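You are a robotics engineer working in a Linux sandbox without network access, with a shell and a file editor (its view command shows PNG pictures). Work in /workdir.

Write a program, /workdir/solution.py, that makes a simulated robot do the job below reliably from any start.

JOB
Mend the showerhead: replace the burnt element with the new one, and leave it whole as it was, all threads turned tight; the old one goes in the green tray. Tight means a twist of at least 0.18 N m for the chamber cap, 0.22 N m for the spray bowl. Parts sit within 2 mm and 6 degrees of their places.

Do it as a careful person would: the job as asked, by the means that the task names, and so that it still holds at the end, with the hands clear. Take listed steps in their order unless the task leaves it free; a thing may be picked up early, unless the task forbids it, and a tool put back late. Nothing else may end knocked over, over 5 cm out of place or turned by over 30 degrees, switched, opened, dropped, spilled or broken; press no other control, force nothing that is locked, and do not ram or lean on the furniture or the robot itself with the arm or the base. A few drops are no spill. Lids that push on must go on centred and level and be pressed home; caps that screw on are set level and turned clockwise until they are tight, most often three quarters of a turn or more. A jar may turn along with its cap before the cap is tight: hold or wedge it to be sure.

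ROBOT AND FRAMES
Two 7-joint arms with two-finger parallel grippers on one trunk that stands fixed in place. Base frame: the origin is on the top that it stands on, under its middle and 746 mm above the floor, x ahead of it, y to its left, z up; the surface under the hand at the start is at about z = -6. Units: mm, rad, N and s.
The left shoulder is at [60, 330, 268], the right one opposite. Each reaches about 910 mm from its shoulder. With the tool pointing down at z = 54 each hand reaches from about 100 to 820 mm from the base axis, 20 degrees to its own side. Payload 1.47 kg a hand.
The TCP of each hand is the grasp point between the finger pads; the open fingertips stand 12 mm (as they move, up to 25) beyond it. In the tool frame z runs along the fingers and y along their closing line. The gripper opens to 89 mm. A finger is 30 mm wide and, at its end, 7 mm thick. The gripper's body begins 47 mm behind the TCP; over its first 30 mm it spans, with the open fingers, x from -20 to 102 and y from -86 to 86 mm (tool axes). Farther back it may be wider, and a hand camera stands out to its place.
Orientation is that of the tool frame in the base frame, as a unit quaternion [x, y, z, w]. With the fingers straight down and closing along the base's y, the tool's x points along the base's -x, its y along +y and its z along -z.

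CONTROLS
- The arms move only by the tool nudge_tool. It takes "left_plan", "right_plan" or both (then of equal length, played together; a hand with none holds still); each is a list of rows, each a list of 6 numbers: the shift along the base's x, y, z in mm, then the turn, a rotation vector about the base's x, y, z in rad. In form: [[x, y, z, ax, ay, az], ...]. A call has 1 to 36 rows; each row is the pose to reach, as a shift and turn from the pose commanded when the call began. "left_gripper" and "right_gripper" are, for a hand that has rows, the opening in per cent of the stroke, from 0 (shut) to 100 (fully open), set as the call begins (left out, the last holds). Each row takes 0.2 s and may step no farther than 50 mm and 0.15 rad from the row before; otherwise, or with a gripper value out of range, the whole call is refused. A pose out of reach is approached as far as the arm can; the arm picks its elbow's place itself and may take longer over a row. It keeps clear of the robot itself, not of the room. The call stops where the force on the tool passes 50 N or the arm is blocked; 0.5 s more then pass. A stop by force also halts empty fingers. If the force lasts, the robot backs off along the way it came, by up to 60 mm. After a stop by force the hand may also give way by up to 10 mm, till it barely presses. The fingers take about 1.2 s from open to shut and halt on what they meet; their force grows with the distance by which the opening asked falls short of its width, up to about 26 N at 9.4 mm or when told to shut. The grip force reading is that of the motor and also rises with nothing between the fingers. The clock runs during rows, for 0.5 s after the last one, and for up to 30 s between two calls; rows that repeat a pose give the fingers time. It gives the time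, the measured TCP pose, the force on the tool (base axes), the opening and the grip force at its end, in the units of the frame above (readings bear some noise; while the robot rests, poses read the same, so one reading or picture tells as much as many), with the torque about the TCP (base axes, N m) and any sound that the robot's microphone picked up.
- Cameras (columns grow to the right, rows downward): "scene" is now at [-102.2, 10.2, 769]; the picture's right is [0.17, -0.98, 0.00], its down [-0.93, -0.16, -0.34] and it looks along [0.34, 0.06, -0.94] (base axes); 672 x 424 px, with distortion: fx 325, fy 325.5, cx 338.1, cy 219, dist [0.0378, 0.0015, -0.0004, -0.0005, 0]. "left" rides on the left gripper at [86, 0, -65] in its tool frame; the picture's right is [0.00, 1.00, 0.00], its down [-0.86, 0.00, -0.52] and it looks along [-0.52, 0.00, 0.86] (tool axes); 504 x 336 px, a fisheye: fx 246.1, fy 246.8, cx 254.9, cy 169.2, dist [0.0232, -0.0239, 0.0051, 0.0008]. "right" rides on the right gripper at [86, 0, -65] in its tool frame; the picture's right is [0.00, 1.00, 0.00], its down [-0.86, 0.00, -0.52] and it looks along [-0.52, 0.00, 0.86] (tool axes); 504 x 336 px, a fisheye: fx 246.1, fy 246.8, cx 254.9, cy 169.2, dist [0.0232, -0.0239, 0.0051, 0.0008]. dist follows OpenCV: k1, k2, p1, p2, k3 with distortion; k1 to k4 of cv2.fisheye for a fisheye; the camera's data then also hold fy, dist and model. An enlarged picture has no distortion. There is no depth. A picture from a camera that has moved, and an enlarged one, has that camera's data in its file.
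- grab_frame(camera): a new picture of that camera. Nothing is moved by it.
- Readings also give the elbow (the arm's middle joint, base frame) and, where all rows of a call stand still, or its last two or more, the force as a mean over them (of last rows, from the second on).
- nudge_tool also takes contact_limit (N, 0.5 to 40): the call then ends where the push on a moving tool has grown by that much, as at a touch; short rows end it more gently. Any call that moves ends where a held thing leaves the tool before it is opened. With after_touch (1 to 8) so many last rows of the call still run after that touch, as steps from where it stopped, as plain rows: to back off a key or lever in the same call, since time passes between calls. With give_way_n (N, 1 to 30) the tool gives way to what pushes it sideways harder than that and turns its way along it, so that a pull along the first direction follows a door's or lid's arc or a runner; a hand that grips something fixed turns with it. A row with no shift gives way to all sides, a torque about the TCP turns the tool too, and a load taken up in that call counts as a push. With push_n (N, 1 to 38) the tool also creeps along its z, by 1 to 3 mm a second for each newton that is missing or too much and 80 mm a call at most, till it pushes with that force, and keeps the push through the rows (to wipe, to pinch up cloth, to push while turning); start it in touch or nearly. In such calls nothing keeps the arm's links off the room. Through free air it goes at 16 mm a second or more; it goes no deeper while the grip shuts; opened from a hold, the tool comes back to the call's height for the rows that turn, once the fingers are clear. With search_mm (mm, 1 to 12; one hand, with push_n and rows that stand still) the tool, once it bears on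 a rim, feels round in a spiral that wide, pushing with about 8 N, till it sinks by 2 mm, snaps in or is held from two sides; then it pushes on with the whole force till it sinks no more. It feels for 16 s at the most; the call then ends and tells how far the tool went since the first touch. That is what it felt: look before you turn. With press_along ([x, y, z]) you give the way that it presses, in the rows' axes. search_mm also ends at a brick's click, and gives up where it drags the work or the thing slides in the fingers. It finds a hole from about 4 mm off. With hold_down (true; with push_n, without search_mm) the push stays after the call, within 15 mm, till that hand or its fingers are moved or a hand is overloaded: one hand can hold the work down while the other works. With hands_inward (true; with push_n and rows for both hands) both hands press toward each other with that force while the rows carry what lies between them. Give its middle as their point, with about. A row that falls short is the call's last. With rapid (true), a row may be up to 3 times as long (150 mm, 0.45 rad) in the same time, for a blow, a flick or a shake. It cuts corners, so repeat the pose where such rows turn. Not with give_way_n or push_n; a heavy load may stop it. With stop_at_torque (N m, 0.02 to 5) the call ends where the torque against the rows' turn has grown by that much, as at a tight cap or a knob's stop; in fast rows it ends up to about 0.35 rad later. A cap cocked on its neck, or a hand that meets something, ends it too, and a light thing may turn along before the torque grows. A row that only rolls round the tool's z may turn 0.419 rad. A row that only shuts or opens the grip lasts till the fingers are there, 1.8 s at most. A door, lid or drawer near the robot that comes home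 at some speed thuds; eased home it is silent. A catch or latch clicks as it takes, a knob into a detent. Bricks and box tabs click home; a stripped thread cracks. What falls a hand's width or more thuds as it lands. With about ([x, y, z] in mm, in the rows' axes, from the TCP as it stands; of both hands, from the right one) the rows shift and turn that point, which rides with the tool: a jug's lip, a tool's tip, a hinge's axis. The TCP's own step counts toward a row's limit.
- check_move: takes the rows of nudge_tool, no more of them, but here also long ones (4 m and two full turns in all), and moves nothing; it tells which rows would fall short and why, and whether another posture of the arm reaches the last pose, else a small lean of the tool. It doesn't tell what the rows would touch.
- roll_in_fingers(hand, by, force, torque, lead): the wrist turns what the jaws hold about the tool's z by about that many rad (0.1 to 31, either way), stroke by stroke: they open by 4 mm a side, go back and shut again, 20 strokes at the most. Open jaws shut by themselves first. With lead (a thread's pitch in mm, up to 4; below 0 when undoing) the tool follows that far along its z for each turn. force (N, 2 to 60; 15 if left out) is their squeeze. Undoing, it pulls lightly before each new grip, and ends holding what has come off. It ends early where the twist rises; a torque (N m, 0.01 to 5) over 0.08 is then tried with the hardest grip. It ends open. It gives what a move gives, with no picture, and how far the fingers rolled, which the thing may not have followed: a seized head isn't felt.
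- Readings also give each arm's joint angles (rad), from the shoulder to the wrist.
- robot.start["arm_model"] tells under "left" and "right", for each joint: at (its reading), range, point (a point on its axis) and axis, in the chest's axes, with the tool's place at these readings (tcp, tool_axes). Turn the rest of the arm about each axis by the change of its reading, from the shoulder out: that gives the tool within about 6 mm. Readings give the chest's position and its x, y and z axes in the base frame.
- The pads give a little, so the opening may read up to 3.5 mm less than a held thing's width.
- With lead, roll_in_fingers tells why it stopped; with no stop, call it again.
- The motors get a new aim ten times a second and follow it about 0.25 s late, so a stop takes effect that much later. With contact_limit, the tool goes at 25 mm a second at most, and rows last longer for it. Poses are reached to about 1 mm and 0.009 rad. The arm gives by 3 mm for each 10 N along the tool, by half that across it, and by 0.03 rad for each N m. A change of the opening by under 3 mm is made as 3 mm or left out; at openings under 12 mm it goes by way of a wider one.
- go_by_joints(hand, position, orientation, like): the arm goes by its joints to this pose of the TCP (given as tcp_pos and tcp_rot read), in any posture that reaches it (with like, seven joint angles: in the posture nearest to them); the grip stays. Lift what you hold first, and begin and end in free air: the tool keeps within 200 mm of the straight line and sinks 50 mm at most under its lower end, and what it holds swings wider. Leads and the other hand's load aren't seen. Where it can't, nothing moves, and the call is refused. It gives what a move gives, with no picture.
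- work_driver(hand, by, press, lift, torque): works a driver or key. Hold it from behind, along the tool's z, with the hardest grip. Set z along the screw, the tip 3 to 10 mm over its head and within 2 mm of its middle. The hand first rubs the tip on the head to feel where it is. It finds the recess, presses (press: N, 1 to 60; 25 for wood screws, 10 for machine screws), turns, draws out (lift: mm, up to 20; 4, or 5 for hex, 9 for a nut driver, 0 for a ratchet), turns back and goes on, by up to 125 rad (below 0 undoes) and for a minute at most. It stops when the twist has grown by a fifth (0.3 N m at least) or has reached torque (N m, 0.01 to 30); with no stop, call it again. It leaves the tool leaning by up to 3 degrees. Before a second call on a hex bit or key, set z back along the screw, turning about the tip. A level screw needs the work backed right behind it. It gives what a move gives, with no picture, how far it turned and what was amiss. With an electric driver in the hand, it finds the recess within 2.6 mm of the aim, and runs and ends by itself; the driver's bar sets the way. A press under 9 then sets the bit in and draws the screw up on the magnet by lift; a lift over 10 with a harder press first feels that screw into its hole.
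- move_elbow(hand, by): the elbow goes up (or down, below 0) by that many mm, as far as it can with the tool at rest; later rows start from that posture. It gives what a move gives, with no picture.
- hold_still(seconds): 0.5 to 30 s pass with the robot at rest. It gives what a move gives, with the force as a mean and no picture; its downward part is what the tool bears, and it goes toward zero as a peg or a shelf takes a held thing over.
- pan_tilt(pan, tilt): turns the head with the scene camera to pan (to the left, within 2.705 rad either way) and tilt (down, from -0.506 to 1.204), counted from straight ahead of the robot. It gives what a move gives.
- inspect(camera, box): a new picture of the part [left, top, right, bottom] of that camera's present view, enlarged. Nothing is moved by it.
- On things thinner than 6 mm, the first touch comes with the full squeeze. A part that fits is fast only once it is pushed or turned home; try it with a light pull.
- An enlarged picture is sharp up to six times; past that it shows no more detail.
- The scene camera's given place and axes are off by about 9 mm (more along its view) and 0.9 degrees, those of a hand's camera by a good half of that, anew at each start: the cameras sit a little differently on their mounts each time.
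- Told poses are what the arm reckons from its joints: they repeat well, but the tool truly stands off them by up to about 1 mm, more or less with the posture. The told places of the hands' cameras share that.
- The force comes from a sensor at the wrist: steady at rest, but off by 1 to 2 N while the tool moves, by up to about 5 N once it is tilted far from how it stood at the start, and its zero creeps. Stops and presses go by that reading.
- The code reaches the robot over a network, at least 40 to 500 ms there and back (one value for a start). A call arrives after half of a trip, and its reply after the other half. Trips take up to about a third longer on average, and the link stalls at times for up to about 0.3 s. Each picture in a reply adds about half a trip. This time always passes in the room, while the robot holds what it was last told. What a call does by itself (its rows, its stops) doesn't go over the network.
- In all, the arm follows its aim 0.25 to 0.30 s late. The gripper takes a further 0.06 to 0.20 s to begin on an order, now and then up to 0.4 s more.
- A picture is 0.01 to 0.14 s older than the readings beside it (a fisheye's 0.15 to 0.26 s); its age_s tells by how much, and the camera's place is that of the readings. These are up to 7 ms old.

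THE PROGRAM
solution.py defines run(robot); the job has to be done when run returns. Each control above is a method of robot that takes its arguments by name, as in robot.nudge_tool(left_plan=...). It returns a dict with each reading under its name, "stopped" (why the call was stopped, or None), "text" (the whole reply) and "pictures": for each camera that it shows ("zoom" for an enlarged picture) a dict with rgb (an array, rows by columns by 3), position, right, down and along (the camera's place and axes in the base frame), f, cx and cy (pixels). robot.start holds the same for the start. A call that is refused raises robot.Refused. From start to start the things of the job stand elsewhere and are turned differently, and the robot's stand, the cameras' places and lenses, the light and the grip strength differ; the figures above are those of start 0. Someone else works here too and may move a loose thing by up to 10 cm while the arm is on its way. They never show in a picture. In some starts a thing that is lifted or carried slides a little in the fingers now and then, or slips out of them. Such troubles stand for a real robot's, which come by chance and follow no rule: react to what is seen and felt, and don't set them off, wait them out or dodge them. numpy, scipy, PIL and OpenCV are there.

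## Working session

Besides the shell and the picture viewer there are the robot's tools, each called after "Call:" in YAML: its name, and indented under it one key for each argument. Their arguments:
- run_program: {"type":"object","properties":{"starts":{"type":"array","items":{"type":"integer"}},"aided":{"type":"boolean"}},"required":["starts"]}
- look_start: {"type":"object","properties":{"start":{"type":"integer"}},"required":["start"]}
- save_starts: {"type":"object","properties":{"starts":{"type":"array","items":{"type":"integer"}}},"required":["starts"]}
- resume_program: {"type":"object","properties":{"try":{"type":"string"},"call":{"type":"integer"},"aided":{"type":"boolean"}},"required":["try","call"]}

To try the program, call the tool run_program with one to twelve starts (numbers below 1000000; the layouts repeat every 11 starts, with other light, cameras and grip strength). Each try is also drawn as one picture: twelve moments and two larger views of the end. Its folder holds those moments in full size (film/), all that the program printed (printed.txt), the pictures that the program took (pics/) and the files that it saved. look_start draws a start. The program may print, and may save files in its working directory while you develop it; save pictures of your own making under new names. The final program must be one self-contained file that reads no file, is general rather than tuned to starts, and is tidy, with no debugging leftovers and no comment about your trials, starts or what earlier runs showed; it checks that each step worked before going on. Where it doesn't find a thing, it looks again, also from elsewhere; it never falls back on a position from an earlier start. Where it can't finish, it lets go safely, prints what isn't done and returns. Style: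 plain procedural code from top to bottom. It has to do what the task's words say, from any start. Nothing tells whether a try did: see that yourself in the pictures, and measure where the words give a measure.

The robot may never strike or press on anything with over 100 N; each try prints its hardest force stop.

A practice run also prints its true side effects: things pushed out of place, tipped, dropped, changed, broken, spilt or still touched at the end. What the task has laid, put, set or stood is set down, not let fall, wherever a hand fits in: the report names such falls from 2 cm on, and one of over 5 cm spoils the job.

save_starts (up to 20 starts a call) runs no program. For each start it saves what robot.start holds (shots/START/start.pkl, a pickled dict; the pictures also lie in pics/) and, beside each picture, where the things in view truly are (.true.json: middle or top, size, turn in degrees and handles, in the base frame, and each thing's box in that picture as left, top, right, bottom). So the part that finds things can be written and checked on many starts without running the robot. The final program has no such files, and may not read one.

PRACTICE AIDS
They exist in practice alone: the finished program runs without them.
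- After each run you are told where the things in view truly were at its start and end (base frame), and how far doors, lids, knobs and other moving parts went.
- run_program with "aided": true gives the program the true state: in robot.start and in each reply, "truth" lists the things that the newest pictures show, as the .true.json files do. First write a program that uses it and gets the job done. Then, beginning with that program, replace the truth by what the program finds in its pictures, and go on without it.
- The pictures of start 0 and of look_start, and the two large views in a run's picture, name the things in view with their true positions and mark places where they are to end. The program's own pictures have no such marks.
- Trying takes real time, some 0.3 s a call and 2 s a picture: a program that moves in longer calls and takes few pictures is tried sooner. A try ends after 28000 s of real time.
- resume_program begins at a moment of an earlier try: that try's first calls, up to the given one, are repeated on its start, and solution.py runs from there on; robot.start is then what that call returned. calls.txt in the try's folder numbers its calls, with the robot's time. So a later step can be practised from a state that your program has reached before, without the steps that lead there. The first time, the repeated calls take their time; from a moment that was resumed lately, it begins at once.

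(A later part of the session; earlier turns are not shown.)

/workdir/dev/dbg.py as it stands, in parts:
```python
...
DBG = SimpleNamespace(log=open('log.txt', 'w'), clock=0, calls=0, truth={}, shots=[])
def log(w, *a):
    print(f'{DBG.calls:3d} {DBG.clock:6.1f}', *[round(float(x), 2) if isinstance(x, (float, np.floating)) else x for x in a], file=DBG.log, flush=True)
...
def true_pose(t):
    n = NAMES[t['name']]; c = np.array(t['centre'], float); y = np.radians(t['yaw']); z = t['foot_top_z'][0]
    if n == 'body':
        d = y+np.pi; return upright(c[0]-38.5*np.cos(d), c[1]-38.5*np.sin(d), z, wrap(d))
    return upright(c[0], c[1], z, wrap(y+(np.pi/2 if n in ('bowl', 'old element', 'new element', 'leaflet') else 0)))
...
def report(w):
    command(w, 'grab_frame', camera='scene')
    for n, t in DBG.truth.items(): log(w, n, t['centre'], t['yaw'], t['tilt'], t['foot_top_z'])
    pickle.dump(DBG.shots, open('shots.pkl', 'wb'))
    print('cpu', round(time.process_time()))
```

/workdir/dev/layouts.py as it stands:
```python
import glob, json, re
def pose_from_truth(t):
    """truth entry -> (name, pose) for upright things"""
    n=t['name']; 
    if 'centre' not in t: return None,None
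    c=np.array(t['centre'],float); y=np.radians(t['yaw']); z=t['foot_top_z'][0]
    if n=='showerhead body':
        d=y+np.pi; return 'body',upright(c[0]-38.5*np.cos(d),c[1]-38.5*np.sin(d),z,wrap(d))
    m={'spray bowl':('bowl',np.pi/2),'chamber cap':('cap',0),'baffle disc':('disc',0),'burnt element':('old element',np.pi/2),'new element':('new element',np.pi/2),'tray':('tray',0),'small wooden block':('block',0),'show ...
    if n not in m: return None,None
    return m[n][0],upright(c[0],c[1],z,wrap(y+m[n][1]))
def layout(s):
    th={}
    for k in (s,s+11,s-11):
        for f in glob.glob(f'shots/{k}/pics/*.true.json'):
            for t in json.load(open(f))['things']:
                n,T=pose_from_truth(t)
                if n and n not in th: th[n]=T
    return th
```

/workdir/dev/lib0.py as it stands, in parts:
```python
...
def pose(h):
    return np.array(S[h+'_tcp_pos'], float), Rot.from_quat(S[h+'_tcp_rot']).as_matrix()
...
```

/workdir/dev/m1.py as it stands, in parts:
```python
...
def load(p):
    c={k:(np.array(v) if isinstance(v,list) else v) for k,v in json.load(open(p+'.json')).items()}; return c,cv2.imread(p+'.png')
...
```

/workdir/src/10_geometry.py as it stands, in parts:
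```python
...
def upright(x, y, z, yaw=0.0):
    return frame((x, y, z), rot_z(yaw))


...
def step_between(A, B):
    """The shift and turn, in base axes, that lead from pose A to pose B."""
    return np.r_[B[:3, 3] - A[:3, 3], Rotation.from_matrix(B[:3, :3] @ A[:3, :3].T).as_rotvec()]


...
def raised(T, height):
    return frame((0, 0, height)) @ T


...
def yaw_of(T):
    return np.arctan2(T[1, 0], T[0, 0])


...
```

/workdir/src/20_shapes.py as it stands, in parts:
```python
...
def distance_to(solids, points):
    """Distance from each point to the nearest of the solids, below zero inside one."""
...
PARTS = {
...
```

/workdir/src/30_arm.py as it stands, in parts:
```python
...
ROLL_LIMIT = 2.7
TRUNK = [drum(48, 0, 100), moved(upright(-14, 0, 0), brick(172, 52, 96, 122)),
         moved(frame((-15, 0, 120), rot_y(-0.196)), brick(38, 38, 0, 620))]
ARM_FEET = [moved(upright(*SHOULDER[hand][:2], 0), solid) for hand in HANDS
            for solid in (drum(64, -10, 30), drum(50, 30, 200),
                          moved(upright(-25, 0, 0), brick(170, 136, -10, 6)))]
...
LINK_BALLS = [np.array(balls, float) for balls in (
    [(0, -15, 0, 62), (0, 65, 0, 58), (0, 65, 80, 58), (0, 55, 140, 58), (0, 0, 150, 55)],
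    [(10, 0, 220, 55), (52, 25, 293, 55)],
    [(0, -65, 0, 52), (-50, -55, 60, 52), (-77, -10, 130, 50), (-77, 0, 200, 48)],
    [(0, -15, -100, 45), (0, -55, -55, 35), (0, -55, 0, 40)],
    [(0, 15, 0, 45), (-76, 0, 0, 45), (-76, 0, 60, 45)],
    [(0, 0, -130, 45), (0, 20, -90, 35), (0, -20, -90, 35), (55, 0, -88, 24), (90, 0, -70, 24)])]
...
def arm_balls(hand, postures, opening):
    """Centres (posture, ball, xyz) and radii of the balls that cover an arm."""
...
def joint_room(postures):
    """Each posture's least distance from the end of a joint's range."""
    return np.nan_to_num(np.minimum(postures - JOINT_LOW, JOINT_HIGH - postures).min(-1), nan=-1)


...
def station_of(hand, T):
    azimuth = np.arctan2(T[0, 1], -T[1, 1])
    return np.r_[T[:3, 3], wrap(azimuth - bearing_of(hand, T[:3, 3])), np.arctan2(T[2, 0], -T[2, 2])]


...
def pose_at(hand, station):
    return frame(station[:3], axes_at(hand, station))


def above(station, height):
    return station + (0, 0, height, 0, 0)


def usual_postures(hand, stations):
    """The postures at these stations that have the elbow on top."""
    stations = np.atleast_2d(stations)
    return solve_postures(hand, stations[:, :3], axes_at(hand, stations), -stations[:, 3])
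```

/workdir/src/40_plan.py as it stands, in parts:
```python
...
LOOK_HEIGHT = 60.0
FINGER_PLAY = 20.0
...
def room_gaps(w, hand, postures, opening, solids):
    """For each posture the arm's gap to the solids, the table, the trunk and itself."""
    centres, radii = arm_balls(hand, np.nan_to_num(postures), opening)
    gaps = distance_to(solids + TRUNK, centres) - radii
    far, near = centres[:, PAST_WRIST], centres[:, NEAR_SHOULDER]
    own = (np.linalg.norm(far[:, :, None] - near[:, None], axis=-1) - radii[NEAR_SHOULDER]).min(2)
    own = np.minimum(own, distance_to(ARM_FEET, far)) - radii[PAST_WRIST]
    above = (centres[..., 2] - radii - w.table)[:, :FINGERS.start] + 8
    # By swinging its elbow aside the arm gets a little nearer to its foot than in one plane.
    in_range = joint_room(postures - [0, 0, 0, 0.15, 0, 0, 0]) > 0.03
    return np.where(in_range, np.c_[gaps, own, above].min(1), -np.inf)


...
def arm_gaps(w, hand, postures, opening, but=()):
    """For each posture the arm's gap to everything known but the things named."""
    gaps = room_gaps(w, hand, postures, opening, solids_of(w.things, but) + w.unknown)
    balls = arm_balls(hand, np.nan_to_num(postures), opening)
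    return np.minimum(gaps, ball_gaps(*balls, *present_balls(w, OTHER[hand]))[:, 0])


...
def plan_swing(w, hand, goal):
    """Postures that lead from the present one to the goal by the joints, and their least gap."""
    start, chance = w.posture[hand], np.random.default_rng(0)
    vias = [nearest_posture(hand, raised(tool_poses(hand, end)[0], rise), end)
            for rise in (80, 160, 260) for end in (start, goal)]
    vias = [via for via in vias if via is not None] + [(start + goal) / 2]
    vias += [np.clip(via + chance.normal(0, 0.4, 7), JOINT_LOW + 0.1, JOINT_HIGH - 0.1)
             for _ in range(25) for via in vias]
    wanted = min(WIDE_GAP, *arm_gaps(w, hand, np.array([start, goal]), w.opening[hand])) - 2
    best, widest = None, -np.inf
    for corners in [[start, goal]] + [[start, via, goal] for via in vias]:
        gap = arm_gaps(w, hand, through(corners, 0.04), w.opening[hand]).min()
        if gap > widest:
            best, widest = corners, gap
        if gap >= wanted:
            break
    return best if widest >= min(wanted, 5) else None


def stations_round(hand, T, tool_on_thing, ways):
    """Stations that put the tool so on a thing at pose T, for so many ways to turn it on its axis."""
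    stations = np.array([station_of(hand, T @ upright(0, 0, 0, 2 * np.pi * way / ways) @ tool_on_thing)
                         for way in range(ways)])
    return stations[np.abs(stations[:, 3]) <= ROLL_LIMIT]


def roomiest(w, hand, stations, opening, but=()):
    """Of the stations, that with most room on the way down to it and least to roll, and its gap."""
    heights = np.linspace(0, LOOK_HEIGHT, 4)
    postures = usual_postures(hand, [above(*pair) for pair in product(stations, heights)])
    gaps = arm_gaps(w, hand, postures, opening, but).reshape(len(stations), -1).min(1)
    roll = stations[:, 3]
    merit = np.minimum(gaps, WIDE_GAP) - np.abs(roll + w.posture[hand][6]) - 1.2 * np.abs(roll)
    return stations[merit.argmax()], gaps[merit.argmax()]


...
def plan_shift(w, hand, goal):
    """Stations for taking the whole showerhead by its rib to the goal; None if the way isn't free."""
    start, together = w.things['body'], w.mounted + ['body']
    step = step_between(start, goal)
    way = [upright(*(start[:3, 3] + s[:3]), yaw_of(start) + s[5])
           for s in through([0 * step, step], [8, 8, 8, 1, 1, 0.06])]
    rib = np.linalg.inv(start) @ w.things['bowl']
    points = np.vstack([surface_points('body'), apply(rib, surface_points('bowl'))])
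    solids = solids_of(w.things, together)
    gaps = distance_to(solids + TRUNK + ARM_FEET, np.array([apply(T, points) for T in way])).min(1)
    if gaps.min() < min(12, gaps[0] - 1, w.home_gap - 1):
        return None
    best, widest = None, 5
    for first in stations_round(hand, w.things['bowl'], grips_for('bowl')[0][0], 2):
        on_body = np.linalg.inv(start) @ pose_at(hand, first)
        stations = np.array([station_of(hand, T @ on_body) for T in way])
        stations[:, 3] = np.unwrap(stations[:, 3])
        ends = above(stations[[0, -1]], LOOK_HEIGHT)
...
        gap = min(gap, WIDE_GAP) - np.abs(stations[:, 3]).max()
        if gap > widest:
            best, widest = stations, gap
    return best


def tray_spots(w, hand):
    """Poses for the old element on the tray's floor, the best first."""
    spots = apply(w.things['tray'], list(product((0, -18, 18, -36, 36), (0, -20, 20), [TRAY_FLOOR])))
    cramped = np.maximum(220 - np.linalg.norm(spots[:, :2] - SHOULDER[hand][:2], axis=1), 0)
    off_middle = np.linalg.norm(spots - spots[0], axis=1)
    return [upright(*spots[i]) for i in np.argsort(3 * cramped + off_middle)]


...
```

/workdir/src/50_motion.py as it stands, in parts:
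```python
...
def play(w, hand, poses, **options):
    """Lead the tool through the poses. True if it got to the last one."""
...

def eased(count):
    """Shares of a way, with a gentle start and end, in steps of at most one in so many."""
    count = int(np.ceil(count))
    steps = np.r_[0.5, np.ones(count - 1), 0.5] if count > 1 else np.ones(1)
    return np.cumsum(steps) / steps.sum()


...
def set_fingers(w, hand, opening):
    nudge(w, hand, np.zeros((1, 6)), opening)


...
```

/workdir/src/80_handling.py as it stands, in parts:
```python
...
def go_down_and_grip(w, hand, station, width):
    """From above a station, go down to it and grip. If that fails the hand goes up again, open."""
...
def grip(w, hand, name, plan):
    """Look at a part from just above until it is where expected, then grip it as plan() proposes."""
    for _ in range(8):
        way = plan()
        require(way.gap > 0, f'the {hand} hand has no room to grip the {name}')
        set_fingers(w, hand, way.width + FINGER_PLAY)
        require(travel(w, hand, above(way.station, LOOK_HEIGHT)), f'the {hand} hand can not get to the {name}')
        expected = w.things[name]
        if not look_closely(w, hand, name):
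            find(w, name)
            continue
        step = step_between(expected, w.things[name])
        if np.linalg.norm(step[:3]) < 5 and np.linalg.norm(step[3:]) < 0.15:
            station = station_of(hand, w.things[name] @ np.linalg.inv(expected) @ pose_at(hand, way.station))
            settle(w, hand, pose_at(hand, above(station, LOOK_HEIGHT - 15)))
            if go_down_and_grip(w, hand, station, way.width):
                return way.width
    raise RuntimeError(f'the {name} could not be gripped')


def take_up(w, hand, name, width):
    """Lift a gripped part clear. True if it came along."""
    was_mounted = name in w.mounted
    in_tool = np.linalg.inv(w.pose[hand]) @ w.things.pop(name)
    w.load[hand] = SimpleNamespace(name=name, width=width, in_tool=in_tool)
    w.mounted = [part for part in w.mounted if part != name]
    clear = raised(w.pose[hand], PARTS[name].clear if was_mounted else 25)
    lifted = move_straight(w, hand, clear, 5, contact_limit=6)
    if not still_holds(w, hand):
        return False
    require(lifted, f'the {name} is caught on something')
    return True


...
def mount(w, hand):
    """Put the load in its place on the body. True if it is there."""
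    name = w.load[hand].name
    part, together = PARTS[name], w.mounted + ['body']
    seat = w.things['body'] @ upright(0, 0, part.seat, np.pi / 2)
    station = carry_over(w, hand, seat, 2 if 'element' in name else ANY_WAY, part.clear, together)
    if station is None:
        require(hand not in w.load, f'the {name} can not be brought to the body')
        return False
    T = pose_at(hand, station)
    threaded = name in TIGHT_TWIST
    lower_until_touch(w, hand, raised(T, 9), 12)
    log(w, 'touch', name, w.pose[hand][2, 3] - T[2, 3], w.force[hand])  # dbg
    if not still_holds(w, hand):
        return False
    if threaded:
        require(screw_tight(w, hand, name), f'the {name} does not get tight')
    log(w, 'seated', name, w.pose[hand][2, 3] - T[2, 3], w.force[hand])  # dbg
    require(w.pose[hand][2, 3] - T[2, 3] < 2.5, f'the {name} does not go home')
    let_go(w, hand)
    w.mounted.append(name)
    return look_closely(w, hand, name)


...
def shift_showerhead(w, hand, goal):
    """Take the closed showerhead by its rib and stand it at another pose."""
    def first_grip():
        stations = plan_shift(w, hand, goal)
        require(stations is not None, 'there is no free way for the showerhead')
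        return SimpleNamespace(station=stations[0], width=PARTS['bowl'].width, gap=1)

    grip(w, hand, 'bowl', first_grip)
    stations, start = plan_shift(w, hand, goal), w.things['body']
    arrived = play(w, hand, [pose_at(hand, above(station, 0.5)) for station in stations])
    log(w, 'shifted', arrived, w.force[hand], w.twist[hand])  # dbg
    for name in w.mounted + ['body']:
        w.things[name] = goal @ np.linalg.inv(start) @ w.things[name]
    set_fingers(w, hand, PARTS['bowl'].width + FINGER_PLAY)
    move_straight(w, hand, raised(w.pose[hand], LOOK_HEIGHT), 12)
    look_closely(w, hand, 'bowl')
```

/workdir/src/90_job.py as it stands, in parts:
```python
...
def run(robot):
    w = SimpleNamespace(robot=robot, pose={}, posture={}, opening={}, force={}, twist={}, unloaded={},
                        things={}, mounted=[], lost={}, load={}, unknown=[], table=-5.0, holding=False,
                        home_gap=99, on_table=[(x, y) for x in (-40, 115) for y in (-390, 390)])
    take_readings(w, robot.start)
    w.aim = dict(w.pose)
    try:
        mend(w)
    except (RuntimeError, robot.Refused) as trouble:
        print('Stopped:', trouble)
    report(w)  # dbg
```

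```bash
cd /workdir && cat > dev/t4.py <<'EOF'
exec(open('dev/t2.py').read().split("if __name__")[0])
import pickle,re,collections
D=pickle.load(open(sorted(glob.glob('runs/*/chk.pkl'))[-1],'rb'))
res=collections.defaultdict(list)
for S,text,P,O in D:
    m=re.search(r'row (\d+): ([^;)]*)',text)
    if not m: res['none'].append(0); continue
    i=int(m[1])-1; c,R=arm_balls('right',np.nan_to_num(usual_postures('right',S[i])),40); c=c[0]
    c2,R2=arm_balls('left',P['left'],O['left'])
    d=cdist(c,c2[0])-R[:,None]-R2; a,b=np.unravel_index(d.argmin(),d.shape)
    t=[(distance_to([s],c)-R) for s in TRUNK]; k=int(np.argmin([x.min() for x in t]))
    f=(distance_to(ARM_FEET,c)-R)[13:]
    own=(cdist(c[13:],c[:6])-R[13:,None]-R[:6])
    opts=[(d.min(),f'arm {a if a>=19 else "link"}-{b if b>=17 else ("shoulder" if b<7 else "link")}'),(t[k].min(),f'trunk{k}-{t[k].argmin()}'),(f.min(),f'feet'),(own.min(),'own')]
    g,n=min(opts); res[m[2][:40]+' | '+n].append(round(g))
for k in sorted(res): print(k,len(res[k]),sorted(res[k])[::max(1,len(res[k])//8)],max(res[k]))
EOF
python3 dev/t4.py
```

```text
joint 2, 4 at its end (1 is at the shoul | own 1 [1] 1
none 77 [0, 0, 0, 0, 0, 0, 0, 0, 0] 0
the arm would meet the other arm | arm 19-19 1 [-39] -39
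the arm would meet the other arm | arm 19-link 4 [-3, -1, 0, 12] 12
the arm would meet the other arm | arm 21-17 1 [-36] -36
the arm would meet the other arm | arm 21-link 24 [-18, -14, -11, -7, -5, -3, -2, 1] 6
the arm would meet the other arm | arm 21-shoulder 7 [-5, -2, 0, 3, 4, 7, 10] 10
the arm would meet the other arm | arm 22-17 1 [0] 0
the arm would meet the other arm | arm 23-18 1 [-22] -22
the arm would meet the other arm | arm 24-17 1 [-25] -25
the arm would meet the other arm | arm 24-link 10 [-6, -5, 1, 2, 2, 2, 4, 5, 7, 7] 7
the arm would meet the other arm | arm 24-shoulder 1 [0] 0
the arm would meet the other arm | arm 25-link 1 [7] 7
the arm would meet the other arm | arm 26-link 1 [0] 0
the arm would meet the other arm | arm 27-17 2 [-27, -25] -25
the arm would meet the other arm | arm 27-18 1 [-25] -25
the arm would meet the other arm | arm 27-19 1 [-36] -36
the arm would meet the other arm | arm 27-link 9 [-8, -7, -1, -1, 3, 3, 3, 6, 12] 12
the arm would meet the other arm | arm link-link 13 [-16, -6, -5, -4, -4, 0, 2, 2, 3, 6, 11, 14, 17] 17
the arm would meet the other arm | arm link-shoulder 1 [1] 1
the arm would meet the robot's body | arm 19-link 2 [-6, -3] -3
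the arm would meet the robot's body | arm 22-24 1 [43] 43
the arm would meet the robot's body | arm 27-link 5 [-7, -6, 2, 3, 4] 4
the arm would meet the robot's body | arm link-link 1 [4] 4
the arm would meet the robot's body | feet 2 [18, 20] 20
the arm would meet the robot's body | own 35 [-29, -11, 0, 2, 4, 6, 9, 10, 12] 20
the arm would meet the robot's body | trunk0-27 2 [-15, -7] -7
the arm would meet the robot's body | trunk1-18 1 [-30] -30
the arm would meet the robot's body | trunk1-19 3 [-37, -30, -23] -23
the arm would meet the robot's body | trunk1-20 1 [-28] -28
the arm would meet the robot's body | trunk1-22 1 [6] 6
the arm would meet the robot's body | trunk1-23 1 [-6] -6
the arm would meet the robot's body | trunk1-24 1 [-14] -14
the arm would meet the robot's body | trunk1-27 3 [-32, -18, -5] -5
the arm would meet the robot's body | trunk2-17 2 [6, 10] 10
the arm would meet the robot's body | trunk2-18 1 [7] 7
the arm would meet the robot's body | trunk2-19 5 [-7, -4, -1, 1, 4] 4
the arm would meet the robot's body | trunk2-20 4 [-15, -14, -10, 0] 0
the arm would meet the robot's body | trunk2-21 9 [-20, -19, -18, -15, -15, -14, -12, -10, -3] -3
the arm would meet the robot's body | trunk2-24 3 [-9, -3, 32] 32
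the arm would meet the robot's body | trunk2-27 11 [-16, -16, -13, -9, -9, -9, -7, -5, -3, 2, 3] 3
```

```bash
cd /workdir && python3 - <<'EOF'
s=open('src/40_plan.py').read()
s=s.replace("""    return best if widest >= min(wanted, 5) else None
""","""    return best if widest >= np.clip(wanted, -3, 5) else None
""")
s=s.replace("""        gap = room_gaps(w, hand, usual_postures(hand, np.vstack([stations, ends])), 40, solids).min()
""","""        gap = arm_gaps(w, hand, usual_postures(hand, np.vstack([stations, ends])), 32, together).min()
""")
s=s.replace("""    stations = np.array([station_of(hand, T @ upright(0, 0, 0, 2 * np.pi * way / ways) @ tool_on_thing)
                         for way in range(ways)])
    return stations[np.abs(stations[:, 3]) <= ROLL_LIMIT]
""","""    return np.array([station_of(hand, T @ upright(0, 0, 0, 2 * np.pi * way / ways) @ tool_on_thing)
                     for way in range(ways)])
""")
s=s.replace('''"""Of the stations, that with most room on the way down to it and least to roll, and its gap."""''','''"""The first of the stations if there is room on the way down to it, else a better one; and its gap."""''')
s=s.replace("""    return stations[merit.argmax()], gaps[merit.argmax()]
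""","""    merit[0] += 8
    return stations[merit.argmax()], gaps[merit.argmax()]
""")
s=s.replace("""    in_range = joint_room(postures - [0, 0, 0, 0.15, 0, 0, 0]) > 0.03
""","""    in_range = (joint_room(postures - [0, 0, 0, 0.15, 0, 0, 0]) > 0.03) & (np.abs(postures[:, 6]) < 2.85)
""")
s=s.replace("np.maximum(220 - np","np.maximum(210 - np")
open('src/40_plan.py','w').write(s)
s=open('src/30_arm.py').read()
s=s.replace("""    [(0, -15, 0, 62), (0, 65, 0, 58), (0, 65, 80, 58), (0, 55, 140, 58), (0, 0, 150, 55)],
    [(10, 0, 220, 55), (52, 25, 293, 55)],
    [(0, -65, 0, 52), (-50, -55, 60, 52), (-77, -10, 130, 50), (-77, 0, 200, 48)],
    [(0, -15, -100, 45), (0, -55, -55, 35), (0, -55, 0, 40)],
    [(0, 15, 0, 45),""","""    [(0, -15, 0, 62), (0, 65, 0, 63), (0, 65, 80, 63), (0, 55, 140, 63), (0, 0, 150, 58)],
    [(10, 0, 220, 58), (52, 25, 293, 58)],
    [(0, -65, 0, 55), (-50, -55, 60, 55), (-77, -10, 130, 53), (-77, 0, 200, 51)],
    [(0, -15, -100, 48), (0, -55, -55, 38), (0, -55, 0, 43)],
    [(0, 15, 0, 47),""")
open('src/30_arm.py','w').write(s)
s=open('src/50_motion.py').read()
s=s.replace('''def eased(''','''def within_reach(w, hand, poses):
    """Whether the robot itself finds that the tool can go through these poses."""
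    rows = [step_between(w.aim[hand], T).tolist() for T in poses]
    return 'every row is in reach' in w.robot.check_move(**{f'{hand}_plan': rows})['text']


def eased(''')
open('src/50_motion.py','w').write(s)
s=open('src/80_handling.py').read()
a=s.index("    stations, start = plan_shift(w, hand, goal), w.things['body']"); b=s.index("    set_fingers(w, hand, PARTS['bowl'].width + FINGER_PLAY)")
s=s[:a]+'''    way = [pose_at(hand, above(station, 0.5)) for station in plan_shift(w, hand, goal)]
    while len(way) > 1 and not within_reach(w, hand, way[::3] + [way[-1], raised(way[-1], LOOK_HEIGHT)]):
        way.pop()
    start = w.pose[hand]
    play(w, hand, way)
    log(w, 'shifted', w.force[hand], w.twist[hand])  # dbg
    for name in w.mounted + ['body']:
        T = w.pose[hand] @ np.linalg.inv(start) @ w.things[name]
        w.things[name] = upright(*T[:2, 3], w.things[name][2, 3], yaw_of(T))
'''+s[b:]
s=s.replace("""    was_mounted = name in w.mounted
""","""    was_mounted = name in w.mounted
""")
s=s.replace("""    seat = w.things['body'] @ upright(0, 0, part.seat, np.pi / 2)
""","""    seat = w.things['body'] @ upright(0, 0, part.seat, w.seat_yaw.get(name, np.pi / 2))
""")
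s=s.replace("""            if go_down_and_grip(w, hand, station, way.width):
                return way.width
""","""            if go_down_and_grip(w, hand, station, way.width):
                if PARTS[name].round and name not in w.seat_yaw:
                    w.things[name] = upright(*w.things[name][:3, 3], yaw_of(w.pose[hand]))
                    w.seat_yaw[name] = yaw_of(w.pose[hand]) - yaw_of(w.things['body'])
                return way.width
""")
open('src/80_handling.py','w').write(s)
s=open('src/90_job.py').read()
s=s.replace("home_gap=99,","seat_yaw={}, home_gap=99,")
open('src/90_job.py','w').write(s)
s=open('dev/dbg.py').read()
s=s.replace("""    print('cpu', round(time.process_time()))""","""    T = DBG.truth
    if 'body' in T:
        b = true_pose(T['body'])
        print('END', *[f"{n[:4]}{(np.array(T[n]['centre'])-b[:3,3]).round().astype(int)}t{T[n]['tilt']}" for n in ('new element', 'bowl') if n in T], 'old t', T.get('old element', {}).get('tilt'), 'cpu', round(time.process_time()))""")
open('dev/dbg.py','w').write(s)
EOF
python3 dev/t2.py | cut -c1-150; python3 dev/build.py dev/dbg.py dev/stub.py
```

```text
0 right [] [0. 0.] 0 gap 25 20 [30. 15.] [-0.13 -0.26 -0.34  3.01 -1.01  0.8  -1.  ] [-2.7   0.77] 0.1
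    swing (2, np.float64(31.0)) 0.0 bowl [ 296. -263.] disc [281.  -8.] cap [ 416. -233.] [287.   79.   66.5  -2.2   0. ] 12 32 0.1
1 right ['right', 'left'] [35.  0.] -15 gap 25 14 [30. 15.] [-0.3  -0.27  0.31  3.   -0.54  0.83 -1.  ] [-2.7   0.77] 0.9
    swing (2, np.float64(31.0)) 0.0 bowl [ 331. -199.] disc [241.  11.] cap [ 76. 116.] [149.   -9.   70.5  -2.    0. ] 12 32 0.1
2 right ['right', 'left'] [35.  0.] 0 gap 30 15 [30. 30.] [-0.11 -0.09 -0.07  2.88 -0.63  0.98 -1.15] [-2.7   0.77] 0.7
    swing (2, np.float64(36.0)) 0.0 bowl [ 284. -192.] disc [149. -12.] cap [254.  33.] [341.   -84.    65.5    1.25   0.  ] 12 30 0.1
3 right ['right', 'left'] [35.  0.] -15 gap 26 14 [30. 30.] [-0.11 -0.09 -0.07  2.87 -0.6   1.   -1.15] [-2.7   0.77] 1.7
    swing (2, np.float64(36.0)) 0.0 bowl [ 341. -189.] disc [266.  21.] cap [281. -69.] [141.    -9.    68.5   -0.99   0.  ] 22 22 0.1
4 right ['left'] [  0. -70.] 0 gap 23 14 [30. 15.] [-0.46  0.07  0.34  2.63 -0.32  1.   -0.69] [-2.7   0.77] 2.0
    swing (2, np.float64(18.0)) 0.0 bowl [ 300. -166.] disc [150.  74.] cap [165.  -1.] [370.   -56.    66.5   -0.74   0.  ] 12 36 0.1
5 right [] [0. 0.] 0 gap 30 16 [30. 30.] [-0.69 -0.43  1.17  3.02  0.02  0.93 -1.46] [-2.7   0.77] 0.1
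    swing (2, np.float64(12.0)) 0.0 bowl [ 278. -151.] disc [293. -31.] cap [143.  59.] [ 44.   118.    65.5   -2.29   0.  ] 12 21 0.1
6 right ['right', 'left'] [0. 0.] 30 gap 38 14 [ 30. -30.] [-2.24 -0.22  0.18  3.    0.7   1.    1.15] [-2.7   0.77] 1.9
    swing (3, np.float64(9.0)) 0.8 bowl [270. -31.] disc [150. -61.] cap [285.  74.] [178.     2.    68.5   -1.25   0.  ] 12 20 0.9
7 right ['right', 'left'] [  0. -35.] 15 gap 30 14 [ 20. -30.] [-1.87 -0.21 -0.02  2.94  0.64  0.91  1.46] [-2.7   0.77] 2.1
    swing None 0.8 bowl [ 294. -193.] disc [ 399. -148.] cap [ 234. -103.] [107.22 -16.5   74.82   1.28   0.3 ] 22 12 0.9
8 right ['right', 'left'] [110.   0.] 0 gap 28 13 [30. 30.] [ 0.16 -0.12 -0.02  2.89 -0.56  1.02 -1.15] [-2.7   0.77] 5.1
    swing (2, np.float64(36.0)) 0.0 bowl [ 80. 141.] disc [245.   6.] cap [155.  -9.] [193.    37.    72.5    2.77   0.  ] 22 29 0.1
9 right ['right'] [61. 35.] -15 gap 24 14 [30. 15.] [-1.24  0.23  0.21  2.46 -1.23  0.64 -1.31] [-2.7   0.77] 1.8
    swing (3, np.float64(31.0)) 0.0 bowl [ 332. -416.] disc [ 287. -131.] cap [167.  49.] [ 229.   -469.     67.5    -0.04    0.  ] 12 20 0.1
10 left ['left', 'right'] [0. 0.] 15 gap 24 15 [ 30. -30.] [ 0.24 -0.1  -0.02  2.9   0.61  0.98  1.15] [-1.93  1.54] 0.2
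    swing (2, np.float64(20.0)) 0.0 bowl [-153.  236.] disc [207.  -4.] cap [  27. -154.] [140.    18.    65.5    1.88   0.  ] 22 27 0.1
1148 lines
```

```bash
cd /workdir && ls && ls src dev && wc -l src/* dev/*.py && cat src/00_head.py src/10_geometry.py src/20_shapes.py
```

```text
dev
pics
runs
shots
solution.py
src
start0
dev:
build.py
dbg.py
e1.py
e10.py
e11.py
e12.py
e13.py
e14.py
e2.py
e3.py
e4.py
e5.py
e6.py
e7.py
e8.py
e9.py
kin0.py
layouts.py
lg.sh
lib0.py
m1.py
ov.py
ov2.py
sheet.py
stub.py
t1.py
t2.py
t3.py
t4.py
tmp.py

src:
00_head.py
10_geometry.py
20_shapes.py
30_arm.py
40_plan.py
50_motion.py
80_handling.py
90_job.py
   19 src/00_head.py
   74 src/10_geometry.py
   73 src/20_shapes.py
  125 src/30_arm.py
  284 src/40_plan.py
  143 src/50_motion.py
  296 src/80_handling.py
   34 src/90_job.py
    5 dev/build.py
   35 dev/dbg.py
   22 dev/e1.py
   38 dev/e10.py
   26 dev/e11.py
   31 dev/e12.py
   19 dev/e13.py
   19 dev/e14.py
   27 dev/e2.py
   16 dev/e3.py
   16 dev/e4.py
   24 dev/e5.py
   16 dev/e6.py
   10 dev/e7.py
   30 dev/e8.py
   35 dev/e9.py
   51 dev/kin0.py
   19 dev/layouts.py
   67 dev/lib0.py
   31 dev/m1.py
   32 dev/ov.py
   31 dev/ov2.py
   14 dev/sheet.py
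   52 dev/stub.py
   15 dev/t1.py
   25 dev/t2.py
    4 dev/t3.py
   16 dev/t4.py
  131 dev/tmp.py
 1905 total
"""Replace the burnt element of an electric showerhead.

One hand holds the body by its pipe. The other takes off the spray bowl, the baffle disc and
the chamber cap, stands the burnt element in the tray, plugs in the new one and puts the parts
back. Things are found by fitting the edges of simple shapes to the pictures.

Units are mm, rad and N. A pose is a 4 x 4 matrix in the base frame.
"""
from itertools import product
from types import SimpleNamespace

import cv2
import numpy as np
from scipy.ndimage import map_coordinates
from scipy.spatial import ConvexHull
from scipy.spatial.distance import cdist
from scipy.spatial.transform import Rotation


# ---------------------------------------------------------------- geometry

DOWN = np.diag([1.0, -1.0, -1.0])


def wrap(angle, period=2 * np.pi):
    return (angle + period / 2) % period - period / 2


def unit(v):
    return v / np.maximum(np.linalg.norm(v, axis=-1, keepdims=True), 1e-9)


def rot_z(angle):
    a = np.asarray(angle, float)
    c, s, o = np.cos(a), np.sin(a), np.zeros_like(a)
    return np.stack([c, -s, o, s, c, o, o, o, o + 1], -1).reshape(a.shape + (3, 3))


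def rot_y(angle):
    a = np.asarray(angle, float)
    c, s, o = np.cos(a), np.sin(a), np.zeros_like(a)
    return np.stack([c, o, s, o, o + 1, o, -s, o, c], -1).reshape(a.shape + (3, 3))


def frame(position=(0, 0, 0), axes=np.eye(3)):
    T = np.eye(4)
    T[:3, :3], T[:3, 3] = axes, position
    return T


def upright(x, y, z, yaw=0.0):
    return frame((x, y, z), rot_z(yaw))


def from_step(step):
    """Frame from a shift and a rotation vector."""
    return frame(step[:3], Rotation.from_rotvec(step[3:]).as_matrix())


def to_step(T):
    return np.r_[T[:3, 3], Rotation.from_matrix(T[:3, :3]).as_rotvec()]


def step_between(A, B):
    """The shift and turn, in base axes, that lead from pose A to pose B."""
    return np.r_[B[:3, 3] - A[:3, 3], Rotation.from_matrix(B[:3, :3] @ A[:3, :3].T).as_rotvec()]


def stepped(T, step):
    return frame(T[:3, 3] + step[:3], Rotation.from_rotvec(step[3:]).as_matrix() @ T[:3, :3])


def raised(T, height):
    return frame((0, 0, height)) @ T


def apply(T, points):
    return np.asarray(points, float) @ T[:3, :3].T + T[:3, 3]


def yaw_of(T):
    return np.arctan2(T[1, 0], T[0, 0])


def tilt_of(T):
    return np.arccos(np.clip(T[2, 2], -1, 1))


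def apart(A, B):
    """Level distance between two poses."""
    return np.linalg.norm(A[:2, 3] - B[:2, 3])


# ---------------------------------------------------------------- shapes

def drum(radius, low, high):
    return SimpleNamespace(at=upright(0, 0, (low + high) / 2), round=True,
                           half=np.array([radius, radius, (high - low) / 2]))


def brick(length, width, low, high):
    return SimpleNamespace(at=upright(0, 0, (low + high) / 2), round=False,
                           half=np.array([length / 2, width / 2, (high - low) / 2]))


def moved(T, solid):
    return SimpleNamespace(at=T @ solid.at, round=solid.round, half=solid.half)


def distance_to(solids, points):
    """Distance from each point to the nearest of the solids, below zero inside one."""
    nearest = np.full(points.shape[:-1], np.inf)
    for solid in solids:
        p = np.abs((points - solid.at[:3, 3]) @ solid.at[:3, :3])
        if solid.round:
            beyond = np.stack([np.hypot(p[..., 0], p[..., 1]), p[..., 2]], -1) - solid.half[1:]
        else:
            beyond = p - solid.half
        outside = np.linalg.norm(np.maximum(beyond, 0), axis=-1)
        nearest = np.minimum(nearest, outside + np.minimum(beyond.max(-1), 0))
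    return nearest


# A thing's own frame lies under its middle as it stands. Its x runs along the body's pipe, the
# bowl's rib, the element's tab and the tray's length, and toward the back of the leaflet.
PIPE = frame((0, 0, 24.5), rot_y(np.pi / 2))
PAGE = frame((-90, 0, 5), rot_y(0.517))
TRAY_FLOOR = 4.0
ELEMENT = [drum(10, 0, 9), drum(16, 9, 12), drum(13.5, 12, 44), brick(22, 12, 44, 62)]
SOLIDS = {
    'body': [drum(54, 0, 45), drum(52, 45, 55), drum(22, 55, 62), moved(PIPE, drum(11, 54, 131))],
    'bowl': [drum(59, 0, 75), brick(60, 12, 75, 89)],
    'cap': [drum(26, 0, 43), drum(5, 43, 55)],
    'disc': [drum(28, 0, 3), drum(11, 3, 17)],
    'old element': ELEMENT,
    'new element': ELEMENT,
    'tray': [brick(130, 100, 0, 28)],
    'block': [brick(60, 60, 0, 14)],
    'leaflet': [moved(PAGE, brick(6, 420, 0, 300)),
                moved(frame((95, 0, 0), rot_y(-0.14)), brick(6, 420, 0, 265))],
}

# For each part: the height of its seat on the body, how far it must rise to come clear of the rest,
# the height of the TCP that grips it, the width gripped, its weight, and whether it is round.
PARTS = {
    'bowl': SimpleNamespace(seat=45, clear=80, grip=102, width=12, weight=1.3, round=False),
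    'disc': SimpleNamespace(seat=95, clear=26, grip=29.5, width=22, weight=0.1, round=True),
    'cap': SimpleNamespace(seat=52, clear=50, grip=40, width=52, weight=0.3, round=True),
    'old element': SimpleNamespace(seat=27, clear=48, grip=72.5, width=12, weight=0.4, round=False),
    'new element': SimpleNamespace(seat=27, clear=48, grip=72.5, width=12, weight=0.4, round=False),
}


def solids_of(things, but=()):
    return [moved(T, solid) for name, T in things.items() if name not in but for solid in SOLIDS[name]]


def surface_points(name):
    """Points round the rims and the waist of each of a thing's solids."""
    a = np.linspace(0, 2 * np.pi, 16, endpoint=False)
    ring = np.c_[np.cos(a), np.sin(a)]
    square = ring / np.abs(ring).max(1, keepdims=True)
    return np.vstack([apply(s.at, np.c_[ring if s.round else square, np.full(len(a), level)] * s.half)
                      for s in SOLIDS[name] for level in ((-1, 0, 1) if s.half[2] > 20 else (-1, 1))])
```

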